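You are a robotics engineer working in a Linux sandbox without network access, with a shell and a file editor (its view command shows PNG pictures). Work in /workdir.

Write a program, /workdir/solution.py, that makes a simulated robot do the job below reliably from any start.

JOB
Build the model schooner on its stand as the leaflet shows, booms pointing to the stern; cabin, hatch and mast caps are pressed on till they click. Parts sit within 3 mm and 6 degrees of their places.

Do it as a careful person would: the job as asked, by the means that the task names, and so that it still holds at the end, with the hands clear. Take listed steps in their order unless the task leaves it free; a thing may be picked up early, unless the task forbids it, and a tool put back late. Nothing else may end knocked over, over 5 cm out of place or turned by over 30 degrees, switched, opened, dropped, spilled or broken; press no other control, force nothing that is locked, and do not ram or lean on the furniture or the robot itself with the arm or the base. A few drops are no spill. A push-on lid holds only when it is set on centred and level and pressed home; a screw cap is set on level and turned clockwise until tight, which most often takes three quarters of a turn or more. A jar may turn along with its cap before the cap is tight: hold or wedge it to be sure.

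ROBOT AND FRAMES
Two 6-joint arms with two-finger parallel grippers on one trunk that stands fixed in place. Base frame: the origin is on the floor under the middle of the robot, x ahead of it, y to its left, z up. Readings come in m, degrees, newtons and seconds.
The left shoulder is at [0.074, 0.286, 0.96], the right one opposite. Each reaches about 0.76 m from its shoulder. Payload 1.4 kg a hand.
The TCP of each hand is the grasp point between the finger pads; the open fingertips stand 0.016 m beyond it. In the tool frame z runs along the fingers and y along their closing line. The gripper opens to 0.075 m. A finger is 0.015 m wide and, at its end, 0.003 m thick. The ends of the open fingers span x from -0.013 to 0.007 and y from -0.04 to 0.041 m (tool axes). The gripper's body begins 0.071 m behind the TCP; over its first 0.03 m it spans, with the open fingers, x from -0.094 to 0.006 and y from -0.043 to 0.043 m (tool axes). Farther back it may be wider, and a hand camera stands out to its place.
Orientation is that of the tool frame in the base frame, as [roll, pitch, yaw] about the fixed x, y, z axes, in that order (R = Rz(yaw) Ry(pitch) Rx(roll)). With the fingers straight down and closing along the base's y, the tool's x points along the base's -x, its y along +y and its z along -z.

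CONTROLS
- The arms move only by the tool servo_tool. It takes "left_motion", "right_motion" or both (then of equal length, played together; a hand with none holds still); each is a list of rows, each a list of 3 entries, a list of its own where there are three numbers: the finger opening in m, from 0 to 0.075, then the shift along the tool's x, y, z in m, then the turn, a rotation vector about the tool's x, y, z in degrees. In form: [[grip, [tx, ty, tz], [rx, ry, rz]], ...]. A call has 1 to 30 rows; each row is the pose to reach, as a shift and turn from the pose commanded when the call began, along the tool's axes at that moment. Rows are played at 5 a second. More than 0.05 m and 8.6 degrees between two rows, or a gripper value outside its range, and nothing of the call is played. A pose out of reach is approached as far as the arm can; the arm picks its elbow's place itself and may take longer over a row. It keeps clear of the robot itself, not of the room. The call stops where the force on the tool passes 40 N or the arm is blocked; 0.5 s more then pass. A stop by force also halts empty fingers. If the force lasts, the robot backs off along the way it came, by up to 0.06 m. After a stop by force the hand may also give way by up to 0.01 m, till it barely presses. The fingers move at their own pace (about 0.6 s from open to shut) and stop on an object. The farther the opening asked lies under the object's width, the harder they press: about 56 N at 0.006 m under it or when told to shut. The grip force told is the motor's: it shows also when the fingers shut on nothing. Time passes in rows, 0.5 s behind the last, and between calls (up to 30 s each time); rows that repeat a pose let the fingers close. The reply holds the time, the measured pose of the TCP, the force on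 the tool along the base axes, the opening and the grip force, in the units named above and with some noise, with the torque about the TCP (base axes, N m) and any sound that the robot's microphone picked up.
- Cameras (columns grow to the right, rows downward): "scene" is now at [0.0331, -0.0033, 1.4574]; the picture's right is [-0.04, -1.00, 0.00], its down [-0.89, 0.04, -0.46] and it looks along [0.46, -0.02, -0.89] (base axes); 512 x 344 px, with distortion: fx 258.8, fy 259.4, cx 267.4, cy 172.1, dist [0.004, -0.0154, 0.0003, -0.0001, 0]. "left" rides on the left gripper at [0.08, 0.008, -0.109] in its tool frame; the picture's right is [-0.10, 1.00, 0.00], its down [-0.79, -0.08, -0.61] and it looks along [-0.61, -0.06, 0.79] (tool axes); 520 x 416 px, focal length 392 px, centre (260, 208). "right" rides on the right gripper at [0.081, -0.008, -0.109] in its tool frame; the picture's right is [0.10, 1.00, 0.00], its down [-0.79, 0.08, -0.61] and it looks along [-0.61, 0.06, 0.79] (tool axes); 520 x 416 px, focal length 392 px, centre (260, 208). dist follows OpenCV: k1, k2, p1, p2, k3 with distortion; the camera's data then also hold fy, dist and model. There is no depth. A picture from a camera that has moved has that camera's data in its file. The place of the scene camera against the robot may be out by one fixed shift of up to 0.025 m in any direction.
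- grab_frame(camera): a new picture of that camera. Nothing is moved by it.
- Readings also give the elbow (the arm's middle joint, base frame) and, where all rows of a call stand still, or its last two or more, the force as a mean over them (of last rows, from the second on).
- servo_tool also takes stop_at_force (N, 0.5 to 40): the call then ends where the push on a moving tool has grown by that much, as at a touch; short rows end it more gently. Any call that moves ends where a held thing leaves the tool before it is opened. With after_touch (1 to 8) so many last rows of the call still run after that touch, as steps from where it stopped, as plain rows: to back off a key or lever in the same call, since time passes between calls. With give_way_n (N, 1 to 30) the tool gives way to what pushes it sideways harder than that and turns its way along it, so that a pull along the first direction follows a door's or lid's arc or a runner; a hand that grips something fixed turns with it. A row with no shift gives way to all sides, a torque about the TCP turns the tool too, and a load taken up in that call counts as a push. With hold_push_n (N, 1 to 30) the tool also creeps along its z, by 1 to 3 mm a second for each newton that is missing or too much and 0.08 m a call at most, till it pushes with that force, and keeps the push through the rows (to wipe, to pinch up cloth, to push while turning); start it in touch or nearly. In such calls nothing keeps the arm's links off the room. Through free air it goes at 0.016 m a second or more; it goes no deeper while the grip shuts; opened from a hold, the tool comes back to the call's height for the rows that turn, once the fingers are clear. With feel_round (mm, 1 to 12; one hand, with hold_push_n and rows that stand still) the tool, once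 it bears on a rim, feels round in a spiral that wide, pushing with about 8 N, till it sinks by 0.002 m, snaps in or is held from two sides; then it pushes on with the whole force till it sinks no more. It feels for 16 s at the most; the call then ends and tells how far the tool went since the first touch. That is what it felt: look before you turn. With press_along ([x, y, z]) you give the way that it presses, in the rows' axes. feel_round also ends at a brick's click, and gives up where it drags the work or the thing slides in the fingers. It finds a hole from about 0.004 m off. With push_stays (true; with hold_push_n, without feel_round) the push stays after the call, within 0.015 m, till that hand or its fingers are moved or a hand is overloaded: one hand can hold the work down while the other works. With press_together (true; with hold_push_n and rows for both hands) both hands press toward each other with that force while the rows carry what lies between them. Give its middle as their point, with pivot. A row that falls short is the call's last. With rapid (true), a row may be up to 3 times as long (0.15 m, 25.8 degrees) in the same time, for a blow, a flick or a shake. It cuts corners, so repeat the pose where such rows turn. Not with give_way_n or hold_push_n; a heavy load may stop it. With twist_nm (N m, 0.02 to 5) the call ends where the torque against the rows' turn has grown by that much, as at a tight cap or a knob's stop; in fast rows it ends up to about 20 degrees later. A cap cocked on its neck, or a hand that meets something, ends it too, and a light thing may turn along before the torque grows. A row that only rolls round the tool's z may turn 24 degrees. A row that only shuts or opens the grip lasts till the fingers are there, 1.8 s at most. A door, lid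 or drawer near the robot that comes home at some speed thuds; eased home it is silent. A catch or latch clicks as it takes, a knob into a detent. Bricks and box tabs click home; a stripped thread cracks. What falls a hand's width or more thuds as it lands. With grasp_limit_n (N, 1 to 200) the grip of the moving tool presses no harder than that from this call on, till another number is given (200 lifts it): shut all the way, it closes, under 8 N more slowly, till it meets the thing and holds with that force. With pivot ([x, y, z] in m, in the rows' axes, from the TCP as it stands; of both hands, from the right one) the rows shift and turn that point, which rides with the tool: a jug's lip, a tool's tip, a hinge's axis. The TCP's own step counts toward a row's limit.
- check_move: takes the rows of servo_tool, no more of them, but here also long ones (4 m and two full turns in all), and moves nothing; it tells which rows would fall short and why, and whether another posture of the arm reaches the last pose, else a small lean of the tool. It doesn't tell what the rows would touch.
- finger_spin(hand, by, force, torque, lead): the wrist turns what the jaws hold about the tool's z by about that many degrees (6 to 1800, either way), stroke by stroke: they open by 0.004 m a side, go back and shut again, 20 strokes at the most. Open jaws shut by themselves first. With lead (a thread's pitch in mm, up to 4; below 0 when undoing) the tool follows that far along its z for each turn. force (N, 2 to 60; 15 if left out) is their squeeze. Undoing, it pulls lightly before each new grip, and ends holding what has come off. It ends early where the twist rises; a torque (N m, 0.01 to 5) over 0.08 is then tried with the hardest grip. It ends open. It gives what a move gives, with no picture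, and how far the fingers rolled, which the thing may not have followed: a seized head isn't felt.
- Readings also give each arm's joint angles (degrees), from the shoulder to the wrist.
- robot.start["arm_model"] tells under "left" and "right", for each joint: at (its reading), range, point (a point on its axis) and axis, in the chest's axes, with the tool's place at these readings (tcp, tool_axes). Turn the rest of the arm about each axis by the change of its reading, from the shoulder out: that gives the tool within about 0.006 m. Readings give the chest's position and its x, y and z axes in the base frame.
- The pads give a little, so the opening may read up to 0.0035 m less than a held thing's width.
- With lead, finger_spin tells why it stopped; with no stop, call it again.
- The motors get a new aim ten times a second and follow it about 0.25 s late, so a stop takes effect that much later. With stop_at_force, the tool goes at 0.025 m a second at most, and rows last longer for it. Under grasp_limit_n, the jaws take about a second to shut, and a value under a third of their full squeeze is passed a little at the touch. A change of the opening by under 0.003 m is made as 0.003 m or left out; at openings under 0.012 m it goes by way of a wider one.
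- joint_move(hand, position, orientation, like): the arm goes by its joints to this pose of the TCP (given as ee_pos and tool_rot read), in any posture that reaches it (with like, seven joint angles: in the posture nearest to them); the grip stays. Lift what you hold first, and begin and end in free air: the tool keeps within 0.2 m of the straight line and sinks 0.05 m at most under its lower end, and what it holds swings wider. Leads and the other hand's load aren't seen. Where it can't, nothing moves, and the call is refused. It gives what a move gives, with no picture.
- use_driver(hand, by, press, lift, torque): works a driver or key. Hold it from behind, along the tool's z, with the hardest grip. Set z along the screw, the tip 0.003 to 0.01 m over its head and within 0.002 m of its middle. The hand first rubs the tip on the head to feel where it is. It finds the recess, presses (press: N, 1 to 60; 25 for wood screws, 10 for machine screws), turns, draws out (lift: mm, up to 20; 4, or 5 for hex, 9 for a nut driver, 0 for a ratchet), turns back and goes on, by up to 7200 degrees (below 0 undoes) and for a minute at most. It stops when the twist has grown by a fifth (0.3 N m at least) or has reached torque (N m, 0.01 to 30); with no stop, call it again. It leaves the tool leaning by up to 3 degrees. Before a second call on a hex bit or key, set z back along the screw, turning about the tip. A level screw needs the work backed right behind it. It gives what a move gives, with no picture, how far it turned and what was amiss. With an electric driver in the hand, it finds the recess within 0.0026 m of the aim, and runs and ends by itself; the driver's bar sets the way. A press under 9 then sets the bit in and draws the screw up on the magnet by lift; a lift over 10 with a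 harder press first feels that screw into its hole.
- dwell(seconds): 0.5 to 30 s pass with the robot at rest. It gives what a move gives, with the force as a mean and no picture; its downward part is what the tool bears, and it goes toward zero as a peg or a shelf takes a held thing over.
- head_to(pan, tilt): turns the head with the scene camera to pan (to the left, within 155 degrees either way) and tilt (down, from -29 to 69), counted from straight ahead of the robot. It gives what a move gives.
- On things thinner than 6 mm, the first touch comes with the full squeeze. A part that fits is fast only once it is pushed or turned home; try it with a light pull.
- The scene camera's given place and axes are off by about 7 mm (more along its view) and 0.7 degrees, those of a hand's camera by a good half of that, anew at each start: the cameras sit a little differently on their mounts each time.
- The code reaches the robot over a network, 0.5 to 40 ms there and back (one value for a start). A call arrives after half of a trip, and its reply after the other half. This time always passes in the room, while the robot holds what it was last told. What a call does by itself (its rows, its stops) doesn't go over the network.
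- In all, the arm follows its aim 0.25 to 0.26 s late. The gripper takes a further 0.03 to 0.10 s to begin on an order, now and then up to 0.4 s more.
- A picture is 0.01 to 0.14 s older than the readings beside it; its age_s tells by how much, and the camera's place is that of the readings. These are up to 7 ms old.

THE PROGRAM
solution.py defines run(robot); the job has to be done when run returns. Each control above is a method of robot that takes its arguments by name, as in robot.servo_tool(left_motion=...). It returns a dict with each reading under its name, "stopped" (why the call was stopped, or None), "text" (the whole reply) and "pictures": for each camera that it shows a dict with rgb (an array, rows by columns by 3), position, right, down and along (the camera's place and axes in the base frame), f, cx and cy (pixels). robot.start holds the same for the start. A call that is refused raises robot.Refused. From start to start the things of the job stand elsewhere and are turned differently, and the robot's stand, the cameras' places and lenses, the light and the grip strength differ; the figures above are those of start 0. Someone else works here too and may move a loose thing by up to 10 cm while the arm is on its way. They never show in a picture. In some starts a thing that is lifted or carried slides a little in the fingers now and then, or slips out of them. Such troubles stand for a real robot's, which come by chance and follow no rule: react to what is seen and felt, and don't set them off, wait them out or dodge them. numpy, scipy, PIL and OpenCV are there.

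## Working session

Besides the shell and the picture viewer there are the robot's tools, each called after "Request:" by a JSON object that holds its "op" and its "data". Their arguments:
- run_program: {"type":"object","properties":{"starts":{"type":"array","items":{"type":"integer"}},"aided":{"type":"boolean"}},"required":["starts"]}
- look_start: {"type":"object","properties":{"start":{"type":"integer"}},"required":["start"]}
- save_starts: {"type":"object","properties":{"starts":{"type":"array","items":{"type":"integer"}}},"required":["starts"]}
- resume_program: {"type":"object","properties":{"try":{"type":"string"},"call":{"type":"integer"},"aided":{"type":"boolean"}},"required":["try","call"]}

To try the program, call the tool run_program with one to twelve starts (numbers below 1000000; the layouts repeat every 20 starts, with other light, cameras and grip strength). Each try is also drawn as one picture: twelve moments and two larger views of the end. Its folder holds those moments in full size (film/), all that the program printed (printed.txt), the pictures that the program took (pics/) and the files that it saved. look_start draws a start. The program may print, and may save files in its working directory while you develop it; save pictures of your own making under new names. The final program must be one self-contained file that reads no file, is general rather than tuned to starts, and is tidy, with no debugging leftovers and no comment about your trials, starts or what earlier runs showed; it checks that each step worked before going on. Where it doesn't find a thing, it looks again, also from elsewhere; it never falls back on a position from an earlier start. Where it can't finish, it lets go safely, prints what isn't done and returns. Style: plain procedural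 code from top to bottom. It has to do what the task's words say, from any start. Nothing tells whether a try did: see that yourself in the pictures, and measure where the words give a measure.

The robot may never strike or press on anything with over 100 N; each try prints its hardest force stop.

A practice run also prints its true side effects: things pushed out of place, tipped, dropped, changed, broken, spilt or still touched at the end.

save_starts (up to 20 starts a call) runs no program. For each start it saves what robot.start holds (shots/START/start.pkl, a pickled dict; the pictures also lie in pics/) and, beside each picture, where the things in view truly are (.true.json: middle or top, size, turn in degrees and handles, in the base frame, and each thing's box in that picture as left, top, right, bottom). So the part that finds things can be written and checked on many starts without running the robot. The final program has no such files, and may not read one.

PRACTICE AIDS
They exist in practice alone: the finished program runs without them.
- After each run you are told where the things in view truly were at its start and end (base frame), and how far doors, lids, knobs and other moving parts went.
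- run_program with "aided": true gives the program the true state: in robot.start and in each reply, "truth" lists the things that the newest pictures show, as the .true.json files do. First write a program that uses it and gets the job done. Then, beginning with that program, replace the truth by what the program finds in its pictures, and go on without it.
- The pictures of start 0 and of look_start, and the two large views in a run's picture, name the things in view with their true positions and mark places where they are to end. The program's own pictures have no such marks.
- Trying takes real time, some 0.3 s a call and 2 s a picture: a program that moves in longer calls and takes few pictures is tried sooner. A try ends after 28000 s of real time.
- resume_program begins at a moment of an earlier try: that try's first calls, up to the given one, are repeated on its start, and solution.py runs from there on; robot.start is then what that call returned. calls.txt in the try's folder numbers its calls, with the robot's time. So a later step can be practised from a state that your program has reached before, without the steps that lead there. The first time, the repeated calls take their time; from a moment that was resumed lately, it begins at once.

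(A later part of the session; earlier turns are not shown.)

```bash
cd /workdir && cat src/j_main.py && cat ed.py && cat build.sh
```

```text
# ---------------------------------------------------------------- keeping track of things

TRIES = 16
SMALL = ("large gaff", "cabin", "hatch", "bowsprit", "cap", "cask", "helm", "mast", "jib", "small gaff")
EASEL = make_shape([(np.vstack([box((0, 200), (-212, 212), (0,)), box((135, 200), (-235, 235), (275,))]), "black")], step=10)


def slab(xs, ys, top, pose=np.eye(4)):
    """A block that stands on the table, given in metres."""
    return block(np.divide(xs, MM), np.divide(ys, MM), (700, top / MM), 60), pose


def rope_off(things, margin=0.1):
    """Keeps the hands out of where these things may have got to."""
    corners = np.vstack([carry(pose, shape.corners) for shape, pose in placed(things)])
    (x, y, _), (far_x, far_y, _) = corners.min(0) - margin, corners.max(0) + margin
    world.fixtures["unseen"] = slab((x, far_x), (y, far_y), TRAY_TOP + (0.11 if named("stand") == [] or "stand" in [thing.name for thing in things] else 0.015))


def note_walls():
    """The leaflet stands on a strut before the wall; at each side, another wall or table may begin just beyond the things."""
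    sideways = np.concatenate([carry(pose_of(thing), thing.shape.corners)[:, 1] for thing in world.things] + [(-0.5, 0.45)])
    world.fixtures["left"] = slab((0, 0.9), sideways.max() + (0.02, 0.1), 1.4)
    world.fixtures["right"] = slab((0, 0.9), sideways.min() - (0.2, 0.12), 0.9)
    world.fixtures["back"] = slab((0.68, 0.9), (-0.7, 0.7), 1.3)
    for leaflet in named("leaflet"):
        world.fixtures["easel"] = EASEL, pose_of(leaflet)
        world.fixtures["back"] = slab((0.15, 0.25), (-0.9, 0.9), 1.4, shifted(pose_of(leaflet), -Z * pose_of(leaflet)[2, 3]))


def table_cells():
    """The cells of the map where a part may lie."""
    places = MAP.places.reshape(-1, 3) + Z * 0.01
    free = (places[:, 0] > 0.17) & (places[:, 1] > -0.66)
    for shape, pose in (world.fixtures["left"], world.fixtures["back"]) if named("leaflet") else ():
        free &= clearance(shape, carry(inverse(pose), places)) > -0.05 * (shape is world.fixtures["left"][0])
    free = free.reshape(MAP.size[::-1])
    return free & ~cells_near(named("leaflet"), 0) if named("leaflet") else free


def look_from_the_head():
    """Finds the big things in a picture of the whole table."""
    world.robot.head_to(pan=0, tilt=62)
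    view = scene_picture()
    for name in filter(is_missing, BIG):
        for fit in candidates([view], name, MAP.places[..., 0] > 0.17)[:1]:
            log("  scene", name, round(fit.score, 2))  #D
            if fit.score > 0.75:
                pose = resting(name, turn(Z * heading(fit.pose[:3, 0])), carry(fit.pose, SHAPES[name].centre) * (1, 1, 0) + Z * TABLE)
                thing = add_thing(name, pose, spread((40, 40, 0.1), (0.05, 0.05, 5)))
                learn(thing, view.camera, *evidence(fit, pose, spread(1.5, 1)))
                aim_view(view)
    view.fits = {}; say("scene", None, view)  #D


def stock_tray():
    """The kit comes with the masts, the jib and the small gaff in their places on the tray; later views check that."""
    for name in ("mast", "jib", "small gaff"):
        for place in tray_stations(name):
            if is_missing(name):
                add_thing(name, place.local, spread((0.6, 0.6, 0.2), (0.7, 0.7, 0.1 if name == "mast" else 3)), place.parent, place)


def confirm(thing):
    """Looks for a thing where it was last seen, from up to three sides. Returns whether it is there."""
    earlier, laden = [], any(other.parent is thing for other in world.things)
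    slip = (thing, spread((40, 40, 0.1), (0.1, 0.1, 12)), frame(middle_of(thing))) if laden and thing.name == "stand" else shove_of(thing)
    for _ in range(2 + laden):
        arm = go_to_see([thing], middle_of(thing), 0.2 + (1.3 + laden) * min(thing.shape.radius, 0.12), earlier)
        if arm:
            view = look(arm, slip)
            say("confirm", thing, view)  #D
            earlier.append(view.pose[:3, 3])
            if shows(view, thing) and view.fits[thing].score > 0.55:
                thing.confirmed = True
                return True
    return False


def search(names, wanted, most):
    """Surveys the wanted cells of the map with the hands' cameras and finds the missing things of these names."""
    if any(map(is_missing, names)):
        find(names, survey(wanted & table_cells(), most), wanted & table_cells())


def search_everywhere(names):
    world.fixtures["unseen"] = slab((0.15, 0.9), (-0.7, 0.7), TRAY_TOP + (0.11 if is_missing("stand") or is_missing("large gaff") else 0.015))
    search(names, MAP.places[..., 0] < 0.8, 7)
    del world.fixtures["unseen"]
    world.sought = [name for name in (*world.sought, *names) if is_missing(name)]


def look_round():
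    """Calibrates the cameras and finds the kit, with the hands high till all tall things are known."""
    note_walls()
    world.fixtures["unseen"] = slab((0.15, 0.9), (-0.7, 0.7), TRAY_TOP + 0.13)
    for arm in world.arms.values():
        park(arm)
        calibrate_mount(arm)
    look_from_the_head()
    stock_tray()
    note_walls()
    views = []
    for arm in world.arms.values():
        plain = [thing for thing in world.things if thing.name in BIG[:4]]
        for thing in sorted(plain, key=lambda thing: norm(middle_of(thing) - arm.parent.local[:3, 3]))[:3]:
            if go_to_see([thing], middle_of(thing), 0.38, arms=[arm]):
                views.append(study(calibrate_mount(arm)))
                say("lock", thing, views[-1])  #D
        park(arm)
    kit = [thing for thing in world.things if thing.name != "leaflet"]
    wanted = table_cells() & (cells_near(kit, 0.15) if len(kit) > 8 else True)
    views += survey(wanted, 6)
    for thing in list(world.things):
        if thing.name != "leaflet" and thing in world.things and not any(shows(view, thing) for view in views) and not confirm(thing):
            forget(thing)
    lacked_tray, world.lost = is_missing("tray"), []
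    find(BIG, views, wanted)
    if lacked_tray:
        stock_tray()
    note_walls()
    for tray in named("tray"):
        find(["large gaff"], views, cells_near([tray], 0))
    find(["large gaff"], views, wanted)
    if not is_missing("large gaff"):
        world.fixtures["unseen"] = slab((0.15, 0.9), (-0.7, 0.7), TRAY_TOP + 0.015)
    find(SMALL[1:], views, wanted)
    search_everywhere(BIG + SMALL)
    note_walls()
    report_things(); dump_world('world.pkl')  #D


def note_loss(thing):
    """A held thing has left the fingers: it has slid home if it was on a pin or in a hole, else it has to be found again."""
    thing.misses = 2
    let_go(thing, thing.socket)
    if not thing.socket:
        forget(thing)


def take_stock():
    """Frees a held part, and looks again for all that isn't where it was."""
    world.fixtures.pop("unseen", None)
    for load in filter(None, map(load_of, world.arms.values())):
        if has_slipped(load):
            note_loss(load)
        elif load.socket and load.clicked:
            let_go(load, load.socket)
        elif load.socket:
            lift(load)
    doubted = [thing for thing in world.things if thing.misses >= 2 and thing.parent not in world.arms.values()
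               and (is_loose(thing) or thing.name == "stand")]
    for arm in world.arms.values() if doubted or world.lost else ():
        park(arm)
    for thing in doubted:
        rope_off([thing])
        if thing.misses >= 2 and not confirm(thing):
            if world.fitted and thing.name == "stand":
                raise Trouble("the stand isn't where it was")
            forget(thing)
    while world.lost:
        lost = world.lost.pop()
        rope_off([lost])
        search([lost.name], cells_near([lost], 0.13), 2)
        search_everywhere([lost.name])
        report_things()  #D
    world.fixtures.pop("unseen", None)


def need(name):
    """The loose things of this name; they are looked for if none is known."""
    for _ in range(2):
        things = [thing for thing in named(name) if thing not in world.fitted.values()]
        if things:
            return things
        search_everywhere([name])
    raise Trouble("the %s can't be found" % name)


# ---------------------------------------------------------------- making room

def neighbours_of(thing, distance):
    """The loose things within that distance, the nearest first."""
    gaps = {other: apart(*placed([other, thing]), distance) for other in world.things if other is not thing and is_loose(other)}
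    return sorted((other for other in gaps if gaps[other] < distance), key=gaps.get)


def lies_on(other, thing):
    """Whether lifting the thing would lift the other one too."""
    return not other.socket and not thing.socket and middle_of(other)[2] > middle_of(thing)[2] - 0.02 and apart(
        (thing.shape, shifted(pose_of(thing), Z * 0.006)), *placed([other]), 0.01) < min(0, apart(*placed([thing, other]), 0.01) - MM)


def drag_shifts(thing, others):
    """The shifts by which a thing could be dragged if these others were gone, the most promising first."""
    pose, options = shifted(pose_of(thing), Z * 0.003), []
    around = boxed([(placed(other for other in world.things if other is not thing and other not in others), 0)])
    on_table = carry(pose, thing.shape.corners)[:, 2].min() < TABLE + 0.008
    for angle, length in itertools.product(np.arange(12) * np.pi / 6, (0.03, 0.06, 0.1, 0.14, 0.19)[:5 if on_table else 1]):
        shift = turn(Z * angle) @ X * length
        rooms = [gap([(thing.shape, shifted(pose, shift * share))], around, 0.03, floor=0) for share in np.linspace(0, 1, 6)]
        place = middle_of(thing) + shift
        if min(rooms[1:]) > min(rooms[0], 0.005) - 0.5 * MM and (world.table @ (*place[:2], 1)).max() < -0.01:
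            options.append((remoteness(place) + 0.5 * length - 1.5 * rooms[-1], len(options), shift))
    return [shift for _, _, shift in sorted(options)] if not thing.socket and ("gaff" not in thing.name or pose[2, 2] < 0.5) else []


def make_room(thing, patience):
    """Takes the first step of the easiest way to a grip on a thing: a neighbour is put away, or the thing is dragged or put elsewhere."""
    pose, others = pose_of(thing), [other for other in neighbours_of(thing, 0.25) if not lies_on(thing, other)]
    grip = easiest_grip(thing, pose, others)
    least, gone, room, pull = grip.cost + 2 * world.failures * (not grip.gone), grip.gone, grip.bodies, None
    for shift in drag_shifts(thing, others)[:12]:
        path = [(thing.shape, shifted(pose, shift * share + Z * 0.003)) for share in (0.25, 0.5, 0.75, 1)]
        swept = in_the_path(path, others)
        cost = (1.5 if thing.name in PLANKS else 13 if thing.name in ROUND else 8) + 10 * norm(shift)
        plan = cost + bother_of(swept) < least and (plan_drag(thing, shift, swept) or plan_drag(thing, shift, others))
        if plan:
            path += bodies_along(*plan, (0, shift / 2, shift, way_off(plan[1])), 0)
            swept, later = in_the_path(path, others), easiest_grip(thing, shifted(pose, shift), others)
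            cost += later.cost + bother_of(set(swept) - set(later.gone))
            if cost < least:
                least, gone, room, pull = cost, swept, path + later.bodies, (shift, plan)
    log("  room", thing.name, round(least, 1), [other.name for other in gone], pull and pull[0] * 1000)  #D
    world.reserved = world.reserved + room if patience < 1 else room
    if gone:
        put_away(min(gone, key=lambda other: middle_of(other)[0]), patience)
    elif pull:
        drag(thing, *pull)
    elif np.isfinite(least):
        log("snatch", thing.name, grip.arm.name, grip.lines, round(grip.width * 1000), np.arcsin((pose @ grip.spin @ grip.grip)[2, :3]) / DEG)  #D
        pick_up(thing, grip)
        if not grip.lines.any():
            bring_near(thing, pose[:3, :3])


def bring_near(thing, rest):
    """Sets a thing that is held anyhow down in a handy place, with the same side up as before, to be looked at anew."""
    world.reserved = []
    transfer(thing, [station(each.local, cost=each.cost + 30 * remoteness(each.local[:3, 3]), final=True)
                     for each in free_stations(thing, 120, [rest])])
    forget(thing)


def set_aside(thing):
    """Puts a held thing down anywhere; if the fingers let it lie in no other way, it is set down to topple over."""
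    start, tilted = [station(pose_of(thing))], [DOWN @ turn(Y * angle * DEG) @ thing.local[:3, :3] for angle in (0, 20, -20)]
    if plan_route(thing, start + (places := spare_stations(thing, 80)), 1):
        return transfer(thing, places)
    world.reserved = []
    for height, rests in itertools.product((0, 0.005, 0.012, 0.025), ((), tilted)):
        places = [station(shifted(each.local, Z * height), cost=each.cost, final=True) for each in free_stations(thing, 80, rests)]
        plan = plan_route(thing, start + places, 1)
        if plan:
            thing.out = plan.out
            return put_down(thing, plan.to)
    raise Trouble("there is no place to put the %s down" % thing.name)


def put_away(thing, patience):
    if thing.parent in world.arms.values():
        return set_aside(thing)
    move(thing, spare_stations(thing, 40), patience)


def move(thing, stations, patience=2):
    """Transfers a thing; what lies on it goes first, and room is made if there is no way or the grips keep failing."""
    for load in filter(None, map(load_of, world.arms.values())):
        if load is not thing:
            set_aside(load)
    for other in neighbours_of(thing, 0.004) if patience else ():
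        if lies_on(other, thing):
            log("  burden", other.name)  #D
            put_away(other, patience - 1)
    try:
        return transfer(thing, stations)
    except NoRoute:
        if thing.parent in world.arms.values():
            set_aside(thing)
        elif patience:
            make_room(thing, patience - 1)
        raise


# ---------------------------------------------------------------- the job

def choose_site():
    """Where to build: athwart the robot, well within the reach of both arms, with little to clear away."""
    need("tray")
    stand = need("stand")[0]
    world.table = ConvexHull(np.vstack([carry(pose_of(thing), thing.shape.corners)[:, :2] for thing in world.things])).equations
    now = *pose_of(stand)[:2, 3], heading(pose_of(stand)[:3, 0]) / DEG
    sites, scale = np.vstack([now, *world.tried, world.random.uniform((0.36, -0.15, -120), (0.53, 0.3, -65), (1500, 3))]), (0.05, 0.08, 25)
    costs = lengths((sites - (0.42, 0, -95)) / scale) ** 2 + 1.5 * (np.arange(len(sites)) > 0)
    costs += sum(0.7 * np.exp(-lengths((sites - tried) / scale) ** 2) for tried in world.tried[2:])
    least = np.inf
    for cost, (x, y, yaw) in sorted(zip(costs, sites.tolist())):
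        site = frame((x, y, TABLE), turn(Z * yaw * DEG))
        for thing in world.things:
            if cost < least and thing is not stand and in_the_yard(thing.name, pose_of(thing), site):
                cost += 100 if not is_loose(thing) or thing.socket else 4 if thing.name in PLANKS else 2 if thing.name == "helm" else 1.2
        if cost < least:
            least, best, world.site = cost, (x, y, yaw), site
    world.tried.append(best)
    log("site", world.site[:2, 3] * 1000, round(heading(world.site[:, 0]) / DEG), round(least, 1))  #D


def clear_the_yard(but=None):
    for thing in list(world.things):
        if is_loose(thing) and thing is not but and not thing.socket and in_the_yard(thing.name, pose_of(thing), world.site, 0.7):
            put_away(thing, 2)


def place_the_stand():
    choose_site()
    stand, place = need("stand")[0], station(world.site, final=True)
    if stand.parent or np.any(np.greater(error_of(stand, place), (0.02, 10 * DEG))):
        clear_the_yard()
        move(stand, [place])
    world.site = pose_of(stand)


def is_within(thing, place):
    """Whether a part is well within what is asked; a gaff also must not have pulled its mast over to one side."""
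    if "gaff" in thing.name and abs(place.parent.local[1, 2]) > 3 * DEG:
        return False
    return np.all(np.less(error_of(thing, place), (2.3 * MM, 4.6 * DEG)))


def is_seated(thing, place, eyes):
    """Looks from two sides whether a part sits as it should."""
    earlier = []
    for eye in [*eyes, None, None]:
        if len(earlier) < 2:
            eye = eye or go_to_see([thing], middle_of(thing), 0.2 + thing.shape.radius, earlier)
        if len(earlier) < 2 and eye:
            view = look(eye, *ship_slips(), shove_of(thing))
            say("check", thing, view, place.parent)  #D
            earlier += [view.pose[:3, 3]] * shows(view, thing)
    thing.misses = 0 if earlier else 2
    report_seat(thing, place)  #D
    if height_over(thing, place) < -MM:
        settle(thing, place)
    return earlier and is_within(thing, place)


def look_on_the_seat(seat):
    """Looks whether a part that has been lost has fallen into its seat."""
    place = seat_stations(seat)[0]
    thing = add_thing(SEATS[seat][0], place.local, spread(0.3, 1), place.parent, place)
    if not is_seated(thing, place, []) or not confirm(thing):
        world.things.remove(thing)


def fit_part(seat):
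    """Brings a part to its seat, or goes on with one that is partly there, and checks it."""
    if seat == "keel" and not any(keel.socket for keel in named(seat)) and error_of(need("stand")[0], station(world.site))[0] > 0.03:
        place_the_stand()
    stations = seat_stations(seat)
    place, world.site = stations[0], pose_of(named("stand")[0])
    if all(thing in world.fitted.values() for thing in named(SEATS[seat][0])):
        look_on_the_seat(seat)
    thing = min(need(SEATS[seat][0]), key=lambda thing: (thing.parent not in world.arms.values(), beside(thing, place)))
    if not is_in_line(thing, place):
        clear_the_yard(thing)
        eyes = move(thing, stations)
    elif thing.name in CLICKING and not thing.clicked and error_of(thing, place)[1] < 4.6 * DEG:
        eyes = press_on(thing)
    else:
        eyes = [] if is_within(thing, place) else adjust(thing, place)
    if not is_seated(thing, place, eyes):
        raise Trouble("the %s doesn't sit as it should" % seat)
    if thing.name in CLICKING and not thing.clicked:
        raise Trouble("the %s hasn't clicked" % seat)
    settle(thing, place)
    world.fitted[seat], world.reserved = thing, []
    log("FITTED", seat)  #D


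def check_the_ship():
    """Looks the ship over from both sides; what has come out of place counts as not fitted again."""
    parts = {seat: part for seat, part in world.fitted.items() if part.name not in (*PLANKS, "mast")}
    for part in parts.values():
        loosen(part, spread((0.2, 0.2, 0.7), (0.3, 0.3, 5 if "gaff" in part.name else 1)))
    middle, views = middle_of(world.fitted["deck"]) + Z * 0.05, []
    for arm in world.arms.values():
        if go_to_see([world.fitted[seat] for seat in ("deck", "main mast", "foremast")], middle, 0.34, [view.pose[:3, 3] for view in views], arms=[arm]):
            views.append(look(arm, *ship_slips()))
            say("ship", world.fitted["deck"], views[-1])  #D
    for seat, part in parts.items():
        place = seat_stations(seat)[0]
        sits = any(shows(view, part) for view in views) and is_within(part, place) or is_seated(part, place, [])
        if not sits or (part.name in CLICKING and not part.clicked):
            del world.fitted[seat]


def persist(step, *arguments):
    """Does a step; after trouble it takes stock and tries again."""
    for _ in range(TRIES):
        try:
            take_stock()
            return step(*arguments)
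        except Exception as trouble:
            print("Trouble:", trouble)
            log("TROUBLE", "" if isinstance(trouble, Trouble) else "CRASH " + _tb.format_exc()[-700:])  #D
    raise Trouble("a step has failed again and again")


def empty_hands():
    for arm in world.arms.values():
        if load_of(arm):
            set_aside(load_of(arm))
    for arm in world.arms.values():
        park(arm)


def run(robot):
    begin(robot)
    try:
        persist(look_round)
        persist(place_the_stand)
        for _ in range(3):
            for seat in SEATS:
                if seat not in world.fitted:
                    persist(fit_part, seat)
            persist(check_the_ship)
            if len(world.fitted) == len(SEATS):
                break
    except Trouble as trouble:
        print("Giving up:", trouble)
    try:
        persist(empty_hands)
    except Trouble:
        print("The hands couldn't be cleared.")
    missing = [seat for seat in SEATS if seat not in world.fitted]
    print("Not done: " + ", ".join(missing) if missing else "The schooner is built.")
def sub(f,a,b):
    import glob
    f=glob.glob('/workdir/src/%s_*.py'%f)[0] if len(f)==1 else f
    s=open(f).read();assert s.count(a)==1,(f,s.count(a),a);open(f,'w').write(s.replace(a,b))
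def between(k,a,b,new):
    import glob
    f=glob.glob('/workdir/src/%s_*.py'%k)[0];s=open(f).read();i=s.index(a);j=s.index(b,i);open(f,'w').write(s[:i]+new+s[j:])
#!/bin/bash
# build.sh dev [sim-time limit] | build.sh final
cd /workdir
if [ "$1" = final ]; then cat src/*.py | grep -v '#D$' > solution.py
else (cat src/*.py devlog.py; echo "LIMIT = ${2:-0}") > solution.py; fi
python -m py_compile solution.py && wc -l solution.py
```

```bash
cd /workdir && cat src/h_plan.py
```

```text
# ---------------------------------------------------------------- planning grips and the stations on a part's way

def plank_grips(name):
    """Planks are gripped across their top edges, best near the middle."""
    (_, (stern, length, beam), thickness, _, _) = PLANKS[name]
    return [(Y, beam * width, (stern + along * length, 0, thickness - 0.5), (span * length, 0, 0), cost)
            for along, span, width, cost in ((0.46, 0.13, 1, 0), (0.22, 0.06, 0.97, 1.5), (0.68, 0.05, 0.96, 1.5), (0.08, 0.06, 0.85, 3))]


def sleeve_grips():
    """A gaff is gripped by its sleeve; where it lies flat, the fingertips only just get round that."""
    grips = [(turn(Z * angle * DEG) @ Y, 13.7, (0, 0, 42), (0, 0, 34), abs(angle) / 40) for angle in (0, -25, 25, -45, 45)]
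    for side, flip in itertools.product((1, -1), repeat=2):
        axes = turn(Z * side * 71 * DEG)
        grips.append((axes @ Y * flip, 13.7, axes @ (3.5, 0, 42), (0, 0, 30), 6, sorted((20 * flip, 110 * flip))))
    return grips


# closing axis, width, middle and half sizes of the gripped patch, cost;
# for some also the range of the fingers' slant, and whether only the pads' slanting heels touch
GRIPS = {name: plank_grips(name) for name in PLANKS} | {
    "stand": [(turn(Z * angle * DEG) @ Y, 5.5, (0, 0, 65), (0, 0, 38), abs(angle) / 100) for angle in range(-75, 91, 15)],
    "cabin": [(Y, 33.5, (0, 0, 10), (10, 0, 7.8), 0), (X, 37.8, (0, 0, 10), (0, 10, 7.8), 0.1), (Z, 17.8, (0, 0, 8.9), (15, 14, 0), 0.3)],
    "hatch": [(Y, 31.3, (0, 0, 7), (9, 0, 5.8), 0), (X, 27.5, (0, 0, 7), (0, 9, 5.8), 0), (Z, 12.8, (0, 0, 6.4), (12, 13, 0), 0.3)],
    "bowsprit": [(Y, 10.1, (0, 0, 5), (12, 0, 5), 0), (Y, 9.5, (34, 0, 5), (18, 0, 5), 1), (Z, 9.9, (31, 0, 5), (24, 3, 0), 0.5),
                 (X, 68, (22, 0, 5), (0, 3, 5), 1.5)]
    + [(X * flip, 68, (22, 1.6 * side, 6), (0, 1, 3), 2, sorted((-45 * side * flip, -64 * side * flip))) for side in (1, -1) for flip in (1, -1)],
    "cask": [(Y, 13.7, (0, 0, 8.5), (0, 0, 5), 0), (Z, 25.7, (0, 0, 3.85), (1.2, 1.2, 0), 4)],
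    "helm": [(Y, 10.8, (0, 0, 8), (5.4, 0, 8), 0), (X, 14, (-1.6, 0, 9), (0, 5, 7), 0.6),
             (Y, 20.8, (-7.6, 0, 12.4), (1, 0, 0), 3), (Z, 25, (0, 0, 3.5), (1.6, 1.6, 0), 3)],
    "mast": [(Y, 7.5, (0, 0, 85), (0, 0, 40), 0)],
    "jib": [(Y, 10.8, (0, 0, 13), (5.4, 0, 12), 0), (X, 10.8, (0, 0, 12), (0, 5.4, 11), 0.2), (Y, 2.2, (-8, 0, 52), (20, 0, 18), 0.5)]
    + [(X * side, 10.8, (0, 4.2 * side, 18), (0, 1.2, 6), 1, (-56, -45), True) for side in (1, -1)],
    "small gaff": sleeve_grips(), "large gaff": sleeve_grips(),
    "cap": [(Y, 14.6, (0, 0, 6), (0, 0, 5.5), 0)],
}
GRIP_SETS = {}
FINGER_CORNERS = np.unique(FINGERS[1].corners, axis=0)
ROOMY, SLACK, HOVER, TRANSFER = 0.005, 0.008, 0.015, 3.0


def spins_of(name):
    """The turns about its own axis that leave a part looking the same."""
    count = 24 if name in ROUND else 2 if name in ("cabin", "hatch") else 1
    return np.array([frame(axes=turn(Z * 2 * np.pi * k / count)) for k in range(count)])


def off_the_ground(name, tools, width, margins):
    """The shifts that keep these grips' fingertips over the ground when the part lies with that side up."""
    ups = np.array([rest[2] for rest in rests_of(name)])
    ups = ups[(tools[:, :3, 2] @ ups.T).argmin(1)]
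    tips = box((-5, 7), (-width / 2 - 7, width / 2 + 7), (16,)) * MM @ tools[:, :3, :3].transpose(0, 2, 1) + tools[:, None, :3, 3]
    lacking = (SHAPES[name].corners @ ups.T).min(0) + margins - dots(tips, ups[:, None]).min(1)
    return ups * np.maximum(0, lacking)[:, None]


def grip_family(name, count, axis, width, middle, halves, slants=(), by_heel=False):
    """Tool poses that pinch this patch and keep clear of the rest of the part, with a cost for doing either barely, and where they touch."""
    shape, random = SHAPES[name], np.random.default_rng(2)
    patch = box(*(np.linspace(m - h, m + h, min(int(1.4 * h), 30) + 1) for m, h in zip(middle, halves))) * MM
    along = Rotation.from_rotvec(np.outer(random.uniform(*slants or (0, 360), count) * DEG, axis)).apply(X if axis[2] else -Z)
    across = np.outer(random.choice((1,) if slants else (-1, 1), count), axis)
    poses = np.tile(np.eye(4), (count, 1, 1))
    poses[:, :3, :3] = np.stack([np.cross(across, along), across, along], -1)
    depths = 0.5 + 13 * random.random(count) ** 1.5
    on_pad = np.column_stack([random.uniform(*(-4 - depths, -4) if by_heel else (-5, 6), count), 0 * depths, 16 - depths]) * MM
    poses[:, :3, 3] = random.choice(patch, count) - (poses[:, :3, :3] @ on_pad[..., None])[..., 0]
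    poses[::2, :3, 3] += off_the_ground(name, poses, width, random.uniform(2, 3.5, count) * MM)[::2]
    x, _, z = np.moveaxis((patch - poses[:, None, :3, 3]) @ poses[:, :3, :3], -1, 0) / MM
    touch = np.clip([(16 - z) / 4, (z + 11) / 4, (7 - x) / 2, (x + 5 + 0.3 * (16 - z)) / 2], 0, 1).prod(0) + 1e-9
    points = (np.vstack([shape.cloud[::2], shape.corners[::3]]) - poses[:, None, :3, 3]) @ poses[:, :3, :3]
    free = np.array([clearance(PALM, each).min() > MM for each in points])
    points[..., 1] = abs(points[..., 1]) - (width + 3) * MM / 2
    rooms = np.array([clearance(FINGERS[1], each[each[:, 1] > -MM] * (1, 0, 1) + Y * 2 * MM).min(initial=0.004) for each in points])
    shares = touch.sum(1) / np.percentile(touch.sum(1), 80)
    keep, costs = free & (rooms > 1.5 * MM) & (shares > 0.15), 3 * np.maximum(0, 1 - shares) ** 2 + 5 * (1 - rooms / 0.004) ** 2
    return poses[keep], costs[keep], (touch @ patch / touch.sum(1, keepdims=True))[keep]


def grips_of(name):
    """Many poses of the tool on a part, each with its width, the lines that the pads align, and a cost."""
    if name not in GRIP_SETS:
        shape, rows = SHAPES[name], []
        for axis, width, middle, halves, cost, *slants in GRIPS[name]:
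            count = int((2000 if name in ROUND else 4000 if slants else 7000) / len(GRIPS[name]) ** 0.5)
            for pose, more, contact in zip(*grip_family(name, count, axis, width, middle, halves, *slants)):
                off_centre = norm(np.cross(contact - shape.centre * (name in PLANKS, 0, 1), axis))
                rows.append((pose, width * MM, np.array(halves) > 0, cost + more + off_centre / 0.08))
        GRIP_SETS[name] = Record(**dict(zip(("poses", "widths", "lines", "costs"), map(np.array, zip(*rows)))))
    return GRIP_SETS[name]


def station(local, parent=None, depth=0.0, cost=0.0, final=False, rest=None):
    """A place for a part: on a flat top, or that deep in or on something. From some it comes to rest at another station."""
    return Record(local=local, parent=parent, depth=depth, cost=cost, final=final, rest=rest)


def strain(arm, tools):
    """A cost for coming near the joints' limits."""
    spare = leeway(arm, joints_for(arm.parent.local, tools))
    return np.where(spare.min(-1) > DEG, (np.maximum(0, 1 - spare / (20 * DEG)) ** 2).sum(-1), np.inf)


def yielding(arm, tools):
    """How far the wrist's joints, all together, give way to each newton that the fingertips press down with."""
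    q = joints_for(arm.parent.local, tools)
    tips, pitch = tools[..., :3, 3] + tools[..., :3, 2] * 0.012, q[..., 1:4].sum(-1)
    root = (tools @ inverse(FLANGE))[..., :3, 3]
    ahead = np.stack([np.cos(q[..., 0]), np.sin(q[..., 0]), 0 * pitch], -1)
    out, aside = dots(tips - root, ahead), np.cross(ahead, tips - root)[..., 2]
    return np.hypot(out + WRIST * np.cos(pitch), aside) / STIFFNESS[3]


def rough_costs(arm, tools, widths, depth, obstacles, least):
    """The cost of each tool pose from the arm's reach and from how near the hand's corners come to things."""
    costs = strain(arm, tools)
    index = np.flatnonzero(np.isfinite(costs))
    costs[index] = np.maximum(costs[index], strain(arm, frame(Z * (depth + HOVER if depth else 0.004)) @ tools[index]))
    finger = FINGER_CORNERS + Y * (widths[index, None, None] + SLACK) / 2
    body = np.tile(np.vstack([PALM.corners, CAMERA_STALK[arm.name].corners]), (len(index), 1, 1))
    points = np.hstack([finger, finger * (1, -1, 1), body]) @ tools[index, :3, :3].transpose(0, 2, 1) + tools[index, None, :3, 3]
    room, (x, y, z) = points[..., 2] - TABLE, np.moveaxis(points, 2, 0).copy()
    for (shape, pose), low, high in zip(obstacles.bodies, obstacles.low - ROOMY, obstacles.high + ROOMY):
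        if len(index) and (np.maximum(low - tools[0, :3, 3], tools[0, :3, 3] - high) < 0.2).all():
            near = (x > low[0]) & (x < high[0]) & (y > low[1]) & (y < high[1]) & (z > low[2]) & (z < high[2])
            if near.any():
                near &= room.min(1, keepdims=True) > least
                room[near] = np.minimum(room[near], clearance(shape, carry(inverse(pose), points[near])))
    tips, rest = room[:, :2 * len(FINGER_CORNERS)].min(1), room[:, 2 * len(FINGER_CORNERS):].min(1)
    costs[index] += np.where((tips > 1.6 * least) & (rest > 3 * least), 0.3 * (1 + tools[index, 2, 2]) + 2.5 * np.maximum(0, 1 - tips / 0.005) ** 2
                             + np.maximum(0, 1 - rest / 0.02) ** 2, np.inf)
    return costs


def room_at(arm, tool, opening, obstacles, enough=ROOMY):
    q = reach(arm, tool)
    return -1 if q is None else gap(arm_bodies(arm, q, opening), obstacles, enough, floor=0)


def examine(arm, shape, pose, tool, width, depth, obstacles, least=MM, slack=SLACK):
    """Whether a grip is free at a station: the least room that it has, and the way out for the empty hand."""
    itself, opening = boxed([([(shape, pose)], 0)]), min(OPEN, width + slack)
    room = room_at(arm, tool, opening, obstacles) if room_at(arm, tool, opening, itself) > 0 else -1
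    for height in (*np.arange(depth + HOVER, 0, -0.03), 0) if depth else ():
        room = room if room < least else min(room, room_at(arm, shifted(tool, Z * height), width, obstacles))
    for way in (-tool[:3, 2], unit(Z - tool[:3, 2]), Z) if room >= least else ():
        rooms = [room]
        for length in np.arange(0.012, 0.13, 0.012):
            out = shifted(tool, way * length)
            own = room_at(arm, out, opening, itself, 0.012)
            rooms.append(room_at(arm, out, opening, obstacles) if own > least else -1)
            if rooms[-1] < least:
                break
            if length > 0.03 and own >= 0.012:
                return Record(room=min(rooms), out=way * length)
    return None


def cheapest_route(costs, stations, legs):
    """The cheapest chain of up to that many transfers from the first station to a final one."""
    values, tables = np.array([0 if each.final else np.inf for each in stations]), []
    rests = [stations.index(each if each.final else each.rest or each) for each in stations]
    for _ in range(legs):
        arrivals = costs + (values[rests] + [each.cost for each in stations]).astype(costs.dtype)[:, None]
        arrivals[0] = np.inf
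        totals = costs + (arrivals.min(0) + TRANSFER)
        tables.append((totals, arrivals))
        values = np.where([each.final for each in stations], 0, totals.min(1))
    route, here = [], 0
    for totals, arrivals in tables[::-1]:
        if np.isfinite(values[0]) and not stations[here].final:
            route.append((here, totals[here].argmin(), arrivals[:, totals[here].argmin()].argmin()))
            here = rests[route[-1][2]]
    return values[0], route


def plan_route(thing, stations, legs, worst=np.inf):
    """The first transfer of the best route over these stations, or None. Grips are checked only as they are chosen."""
    grips, spins, arms = grips_of(thing.name), spins_of(thing.name), list(world.arms.values())
    held = thing.parent in arms
    if held:
        own = dict(poses=inverse(thing.local), widths=thing.width, lines=grips.lines[0], costs=0)
        grips = Record(**{key: np.concatenate([[value], getattr(grips, key)[:None if legs > 1 else 0]]) for key, value in own.items()})
    count, checked = len(grips.poses), {}
    needed = np.where(held & (np.arange(count) == 0), 0, MM)
    obstacles = [obstacles_for(arm, [thing], PARKED) for arm in arms]
    poses = np.array([pose_of(each) @ spins for each in stations])
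    costs = np.array([[np.hstack([rough_costs(arm, pose @ grips.poses, grips.widths, each.depth, around, MM * (not held)) + grips.costs / 2
                                  for arm, around in zip(arms, obstacles)]) for pose in spun] for spun, each in zip(poses, stations)])
    for cost, spun, each in zip(costs, poses, stations):
        if each.depth and thing.name in CLICKING:
            cost += [np.hstack([100 * yielding(arm, pose @ grips.poses) for arm in arms]) for pose in spun]
    if held:
        costs[0] = np.inf
        costs[0, 0, arms.index(thing.parent) * count] = 0
        checked[0, 0, arms.index(thing.parent) * count] = None
    least = np.float32(costs.min(1))
    for _ in range(1500):
        value, route = cheapest_route(least, stations, legs)
        if not value < worst:
            return None
        keys = [(n, costs[n, :, column].argmin(), column) for start, column, end in route for n in (start, end)]
        if all(key in checked for key in keys):
            hand, index = divmod(keys[0][2], count)
            to = Record(**vars(stations[route[0][2]]))
            to.local = to.local @ spins[keys[1][1]]
            return Record(arm=arms[hand], grip=grips.poses[index], width=grips.widths[index], lines=grips.lines[index], value=value,
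                          spin=spins[keys[0][1]], to=to, out=checked[keys[1]].out,
                          way=[each for _, _, end in route for each in (stations[end], stations[end].rest) if each])
        for n, spin, column in set(keys) - set(checked):
            hand, index = divmod(column, count)
            pose, grip = poses[n, spin], grips.poses[index]
            found = checked[n, spin, column] = examine(arms[hand], thing.shape, pose, pose @ grip, grips.widths[index],
                                                       stations[n].depth, obstacles[hand], needed[index])
            costs[n, spin, column] += 0.6 * (1 - found.room / ROOMY) ** 2 if found else np.inf
            if not found:
                alike = abs((grips.poses - grip)[:, :3] * (1, 1, 1, 25)).max((1, 2)) < 0.17
                costs[n, spin, hand * count + np.flatnonzero(alike)] += 0.15
            least[n] = costs[n].min(0)
    return None


HULL = make_shape([(np.vstack([box((-134, 100), (-42, 42), (0, 100)), box((168,), (-3, 3), (0, 100))]), "black")], step=6)


def is_loose(thing):
    return thing.name not in ("tray", "leaflet", "stand") and thing not in world.fitted.values()


def apart(one, two, enough):
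    """The distance between two (shape, pose) pairs, up to what is enough."""
    return gap([one], boxed([([two], 0)]), enough, floor=0)


def yard_of(name):
    return SHAPES["stand"] if name in ("keel", "red plank") else HULL


def in_the_yard(name, pose, site, share=1.0):
    """Whether a thing lying there is in the way of the ship, or too near it to be picked up."""
    margin = share * (0.014 if name in PLANKS else 0.04)
< truncated lines 242-248 >
...ape, pose in bodies:
        paint(covered, MAP, carry(pose, shape.corners), 1)
    return (cv2.distanceTransform(1 - covered, cv2.DIST_L2, 5) - cv2.distanceTransform(covered, cv2.DIST_L2, 5)) * MAP.pitch


def free_ground(thing):
    """For each cell of the map, the room that a thing has there, and the height of the ground."""
    tray, big = named("tray")[0], thing.name in BIG
    others = [other for other in world.things if other not in (thing, tray)]
    pits = [(SHAPES["cap"], pose_of(tray) @ frame((x * MM, y * MM, 0))) for x, y, *_ in TRAY_HOLES + TRAY_PINS]
    off_tray, on_table = room_map(placed([tray])), -(MAP.places[..., :2] @ world.table[:, :2].T + world.table[:, 2]).max(2)
    rooms = [room_map(placed(others)), room_map(world.fixtures.values()) - 0.02, np.where(on_table > 0, 1, 0),
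             np.where(off_tray > 0, off_tray, np.where(off_tray < -0.008, room_map(pits) + 0.016 * (not big), 0))]
    if thing.name != "stand":
        rooms.append(room_map([(yard_of(thing.name), world.site)]) - 0.015 * (not big))
    return np.min(rooms, 0), np.where(off_tray > 0, TABLE, TRAY_TOP)


def free_stations(thing, count, rests=()):
    """Places on the table and on the tray, clear of other things, where the part can be put down."""
    (rooms, ground), reserved, found = free_ground(thing), boxed([(world.reserved + [PLATFORM], 0)]), []
    rests = rests or [rest for rest in rests_of(thing.name) if thing.name != "cask" or rest[2, 2] < 0.9]
    for rest in rests:
        x, y, yaw = world.random.uniform((0.2, -0.6, 0), (0.58, 0.6, 2 * np.pi), (30000 if thing.name in BIG else 1500, 3)).T
        poses = np.tile(np.eye(4), (len(x), 1, 1))
        poses[:, :3, :3], poses[:, 0, 3], poses[:, 1, 3] = Rotation.from_rotvec(np.outer(yaw, Z)).as_matrix(), x, y
        lying = resting(thing.name, rest, np.zeros(3))
        outline = carry(lying, thing.shape.cloud)
        outline = outline[np.unique((outline[:, :2] / (0.2 * thing.shape.radius)).round(), axis=0, return_index=True)[1].tolist()
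                          + ConvexHull(outline[:, :2]).vertices.tolist()]
        u, v = np.moveaxis(project(MAP, outline @ poses[:, :3, :3].transpose(0, 2, 1) + poses[:, None, :3, 3] + Z * TABLE)
                           .astype(int).clip(0, MAP.size - 1), -1, 0)
        room = rooms[v, u].min(1)
        free = np.flatnonzero(room > (0.008 if thing.name == "stand" else 0.016 if thing.name in PLANKS else 0.025))
        places = (station(shifted(poses[k] @ lying, Z * ground[v[k, 0], u[k, 0]]), cost=2 * max(0, 1 - room[k] / 0.05)) for k in free)
        found += itertools.islice((place for place in places if gap([(thing.shape, place.local)], reserved, floor=0) > 0.015),
                                  math.ceil(count / len(rests)))
    return found + pile_stations(thing)


def leaning_stations(thing, places):
    """At these places, a part that lies on a broad face can also be set down leaning a little."""
    found = []
    for place in places if thing.name in ("cabin", "hatch", "helm", "bowsprit") else ():
        ground = carry(place.local, thing.shape.centre) * (1, 1, 0) + Z * carry(place.local, thing.shape.corners)[:, 2].min()
        level = [axis for axis in place.local[:3, :3].T if abs(axis[2]) < 0.1]
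        for side in (1, -1) if len(level) == 2 else ():
            axes = turn(level[world.random.integers(2)] * side * 20 * DEG) @ place.local[:3, :3]
            found.append(station(resting(thing.name, axes, ground), cost=place.cost + 1.5, rest=place))
    return found


def raised_stations(thing, places):
    """A square peg is loose in its hole, so it can be let go a little before it is home."""
    return [station(shifted(place.local, Z * 0.003), place.parent, place.depth - 0.003, place.cost + 2, place.final, place)
            for place in places if place.depth and not place.rest and thing.name in ("helm", "bowsprit")]


def pile_stations(thing):
    """A plank can also wait on one that is needed later."""
    later = [*PLANKS][[*PLANKS].index(thing.name) + 1:] if thing.name in PLANKS else []
    places = [station(pose_of(other) @ resting(thing.name, turn(Z * yaw), other.shape.centre * (1, 1, 2)), cost=3)
              for other in world.things if other.name in later and pose_of(other)[2, 2] > 0.999 for yaw in (0, np.pi)]
    return [place for place in places if has_room(thing, place) and not in_the_yard(thing.name, place.local, world.site)]


def turns_of(name):
    """The turns, in degrees, with which a part can sit in or on a socket."""
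    return (0, 90, 180, 270) if name in ("helm", "bowsprit", "jib") else (0, -50, 50, -130, 130, 180) if "gaff" in name else (0,)


def tray_stations(name):
    """The holes or pins of the tray that take this part, with each way that it can be turned there."""
    places = TRAY_PINS if "gaff" in name else [hole[:2] for hole in TRAY_HOLES if hole[2] == BORES.get(name)]
    depth = 27 * MM if "gaff" in name else -SHAPES[name].corners[:, 2].min()
    return [station(frame((x * MM, y * MM, 0), turn(Z * (angle - 90) * DEG)), tray, depth, 1.5)
            for tray in named("tray") for angle in turns_of(name) for x, y in places]


def seat_stations(seat):
    """The seat, and for a part that can sit there turned wrongly, those ways as stations on its way."""
    name, base, place, depth, _ = SEATS[seat]
    base = world.fitted.get(base) or named("stand")[0]
    return [station(frame(np.array(place) * MM, turn(Z * angle * DEG)), base, depth * MM, 1.5 * (angle != 0), angle == 0)
            for angle in turns_of(name)]


def has_room(thing, place):
    others = [other for other in world.things if other not in (thing, place.parent)]
    bodies = [(thing.shape, shifted(pose_of(place), Z * height)) for height in (0.005, place.depth + HOVER)]
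    return gap(bodies, boxed([(placed(others) + world.reserved + [PLATFORM], 0)]), 0.004) >= 0.004


def remoteness(place):
    """How far a place is outside of the range in which an arm works best."""
    return max(0, abs(min(norm((place - arm.parent.local[:3, 3])[:2]) for arm in world.arms.values()) - 0.35) - 0.12)


def spare_stations(thing, count):
    """Final stations where a thing can wait; the more it is tipped over there, the more they cost."""
    places = free_stations(thing, count) + [place for place in tray_stations(thing.name) if has_room(thing, place)]
    return [station(place.local, place.parent, place.depth, place.cost + 2 * (1 - place.local[2, 2]), True)
            for place in places if norm(pose_of(place)[:3, 3] - pose_of(thing)[:3, 3]) > 0.012]


def route_to(thing, stations):
    """The first transfer toward a final one of these stations: straight there if that is easy, else by way of others."""
    start = [station(pose_of(thing), depth=thing.socket.depth if thing.socket else 0)]
    direct = plan_route(thing, start + [each for each in stations if each.final], 1)
    if direct and direct.value < 2.2 * TRANSFER:
        return direct
    stations = [each for each in stations + tray_stations(thing.name) if each.final or has_room(thing, each)]
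    for count, legs in ((24, 3), (56, 4)):
        places = free_stations(thing, count)
        places += leaning_stations(thing, places[::1 if legs > 3 else 3]) + raised_stations(thing, stations)
        roundabout = plan_route(thing, start + stations + places, legs, direct.value - 1 if direct else np.inf)
        if roundabout or direct:
            return roundabout or direct
    return None


def snatches_of(thing, pose):
    """Grips from any side on a small part that lies in this pose; the pads then turn it as they will."""
    _, width, middle, *_ = GRIPS[thing.name][0]
    cloud, middle = carry(pose, thing.shape.cloud[::2]), carry(pose, np.array(middle) * MM)
    tools = fingertips_on(middle, 62, 35, 80000)[0]
    ground = max(cloud[:, 2].min(), TRAY_TOP if middle[2] > TRAY_TOP else TABLE)
    tools[:, :3, 3] = middle - tools[:, :3, :3] @ (MM, 0, 12 * MM)
    around, raised = boxed([([PLATFORM, *placed(named("tray"))], 0)]), frame(Z * 0.009) @ tools
    tools = tools[np.min([rough_costs(arm, raised, np.zeros(len(tools)), 0, around, 0) for arm in world.arms.values()], 0) < np.inf][:2000]
    points = (cloud - tools[:, None, :3, 3]) @ tools[:, :3, :3]
    spans = np.array([each[:, 1] * (clearance(FINGERS[1], each * (1, 0, 1) + Y * 2 * MM) < 3 * MM) for each in points])
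    widths = np.ptp(spans, axis=1)
    tools[:, :3, 3] += tools[:, :3, 1] * (spans.max(1) - widths / 2)[:, None]
    tips = 2.3 * MM + abs(tools[:, 2, 1]) * (widths + SLACK + 0.005) / 2
    tools[:, 2, 3] = ground + tips - (tools[:, 2, :3] @ box((-5, 7), (0,), (16,)).T * MM).min(1)
    shallow = (tips + abs(tools[:, 2, 1]) * width * MM / 2) / ((cloud[:, 2].max() - ground) * (0.55 if thing.name in ROUND else 0.82))
    keep = (shallow < 1) & (widths < OPEN - SLACK)
    return inverse(pose) @ tools[keep], widths[keep], np.zeros((keep.sum(), 3), bool), (5 + 5 * shallow ** 2 + 100 * widths)[keep]


def easiest_grip(thing, pose, others):
    """The least bothersome grip on a thing in this pose, with those of the others that have to go for it and the room that the arm needs."""
    depth, options = thing.socket.depth if thing.socket else 0, [Record(cost=np.inf, gone=[], bodies=[])]
    sets = [vars(grips_of(thing.name)).values()] * len(spins_of(thing.name))
    sets += [snatches_of(thing, pose)] if thing.shape.radius < 0.04 and not depth else []
    spins = np.repeat([*spins_of(thing.name), np.eye(4)][:len(sets)], [len(poses) for poses, *_ in sets], 0)
    grips, widths, lines, own_costs = map(np.concatenate, zip(*sets))
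    tools = pose @ spins @ grips
    for arm in world.arms.values():
        fixed = obstacles_for(arm, [thing, *others], PARKED)
        costs = rough_costs(arm, tools, widths, depth, fixed, MM) + own_costs / 2
        order = np.argsort(costs + 4 * world.random.random(len(costs)))[:min(300, np.isfinite(costs).sum())]
        examined = ((k, examine(arm, thing.shape, pose, tools[k], widths[k], depth, fixed)) for k in order)
        for k, found in itertools.islice(((k, found) for k, found in examined if found), 40):
            bodies = bodies_along(arm, tools[k], (0, found.out, Z * (depth + HOVER)), widths[k] + SLACK)
            gone = in_the_path(bodies, others)
            options.append(Record(cost=costs[k] + bother_of(gone), gone=gone, bodies=bodies, arm=arm, spin=spins[k], out=found.out,
                                  grip=grips[k], width=widths[k], lines=lines[k]))
    return min(options, key=lambda option: option.cost)


def bodies_along(arm, tool, steps, opening):
    """The arm's bodies at each of these steps from a pose of the tool."""
    return [body for step in steps for body in arm_bodies(arm, joints_for(arm.parent.local, shifted(tool, step)), opening)]


def in_the_path(bodies, things):
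    return [thing for thing in things if gap(bodies, boxed([(placed([thing]), 0)]), 0.006, floor=0) < 0.006]


def bother_of(things):
    return sum(5 if thing.name == "mast" else 3 if thing.socket else 2 for thing in things)


def fingertips_behind(thing, way):
    """Many poses of the tool whose shut fingertips stand just behind a small part, and a cost for each."""
    cloud = carry(pose_of(thing), thing.shape.cloud)
    tools, slants = fingertips_on(np.array([*cloud.mean(0)[:2], cloud[:, 2].min() + 0.006]), 62, 45, 6000)
    fingers = np.vstack([finger.cloud for finger in FINGERS.values()]) @ tools[:, :3, :3].transpose(0, 2, 1) + tools[:, None, :3, 3]
    ahead = np.where(fingers[..., 2] < cloud[:, 2].max() + 0.006, fingers @ way, -np.inf).max(1) - (cloud @ way).min()
    tools[:, :3, 3] -= np.outer(ahead + 0.004, way)
    return tools, slants + 100 * ahead


def fingertips_atop(thing, way):
    """Many poses of the tool whose shut fingertips rest on a plank, and a cost for each; lengthwise it can be drawn by its end."""
    pose, options = pose_of(thing), []
    tops, along = carry(pose, thing.shape.skin[thing.shape.skin[:, 3:6] @ pose[2, :3] > 0.7, :3]), pose[:3, 0] @ way
    for share in (0, 0.35, 0.7) if abs(along) > 0.8 else (0,):
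        spot = middle_of(thing) + pose[:3, 0] * np.sign(along) * share * thing.shape.radius
        tools, slants = fingertips_on(tops[(lengths((tops - spot)[:, :2]) - 3 * tops[:, 2]).argmin()], 62, 25)
        options.append((tools, slants + share))
    return map(np.concatenate, zip(*options))


def plan_drag(thing, shift, without):
    """An arm and a pose of its shut fingers from which they can slide a thing that far, or None."""
    tools, costs = (fingertips_atop if thing.name in PLANKS else fingertips_behind)(thing, unit(shift))
    options = []
    for arm in world.arms.values():
        strains = np.maximum(strain(arm, frame(Z * 0.01) @ tools), strain(arm, frame(shift - Z * 0.003) @ tools))
        options += zip(costs + strains + rough_costs(arm, frame(Z * 0.002) @ tools, 0 * costs, 0, obstacles_for(arm, [thing, *without], PARKED), 0) / 10,
                       itertools.repeat(arm), tools)
    return first_clear(options, (0, shift / 2, shift), [thing, *without])


def plan_press(thing):
    """An arm and a pose of its shut fingers from which they can press straight down on the thing, or None."""
    tools, slants = fingertips_on(carry(pose_of(thing), Z * thing.shape.corners[:, 2].max()), 60, 10)
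    options = [option for arm in world.arms.values()
               for option in zip(strain(arm, tools) + 30 * yielding(arm, tools) + slants, itertools.repeat(arm), tools)]
    return first_clear(options, [Z * 0.003], [thing])


def fingertips_on(point, tilt, roll, count=3000):
    """Many poses of the tool, slanted by up to these angles, whose shut fingertips rest on the point; and a cost for their slants."""
    angles = world.random.uniform(-1, 1, (count, 3)) * (roll * DEG, tilt * DEG, np.pi)
    tools = np.tile(np.eye(4), (len(angles), 1, 1))
    tools[:, :3, :3] = Rotation.from_euler("xyz", angles).as_matrix() @ DOWN
    tips = tools[:, :3, :3] @ box((-5, 7), (-2.7, 2.7), (16,)).T * MM
    lowness = np.exp(-tips[:, 2:] / MM)
    tools[:, :3, 3] = point - (tips * lowness).sum(2) / lowness.sum(2)
    return tools, angles ** 2 @ (4, 1, 0)


def first_clear(options, steps, without):
    """The cheapest of these arms and tool poses whose hand has room at each step from there and on its way in."""
    obstacles = {arm: obstacles_for(arm, without, PARKED) for arm in world.arms.values()}
    backs = {arm: np.vstack([PALM.corners, CAMERA_STALK[arm.name].corners]) for arm in obstacles}
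    options = [(cost, arm, tool) for cost, arm, tool in options if cost < np.inf and carry(tool, backs[arm])[:, 2].min() > TABLE + 0.008]
    for least, (_, arm, tool) in itertools.product((0.004, MM), sorted(options, key=lambda option: option[0])[:400]):
        if all(room_at(arm, shifted(tool, step), 0, obstacles[arm]) >= least for step in (*steps, Z * 0.01, way_off(tool))):
            return arm, tool
    return None


def way_off(tool):
    return Z * 0.012 - tool[:3, 2] * 0.025
```

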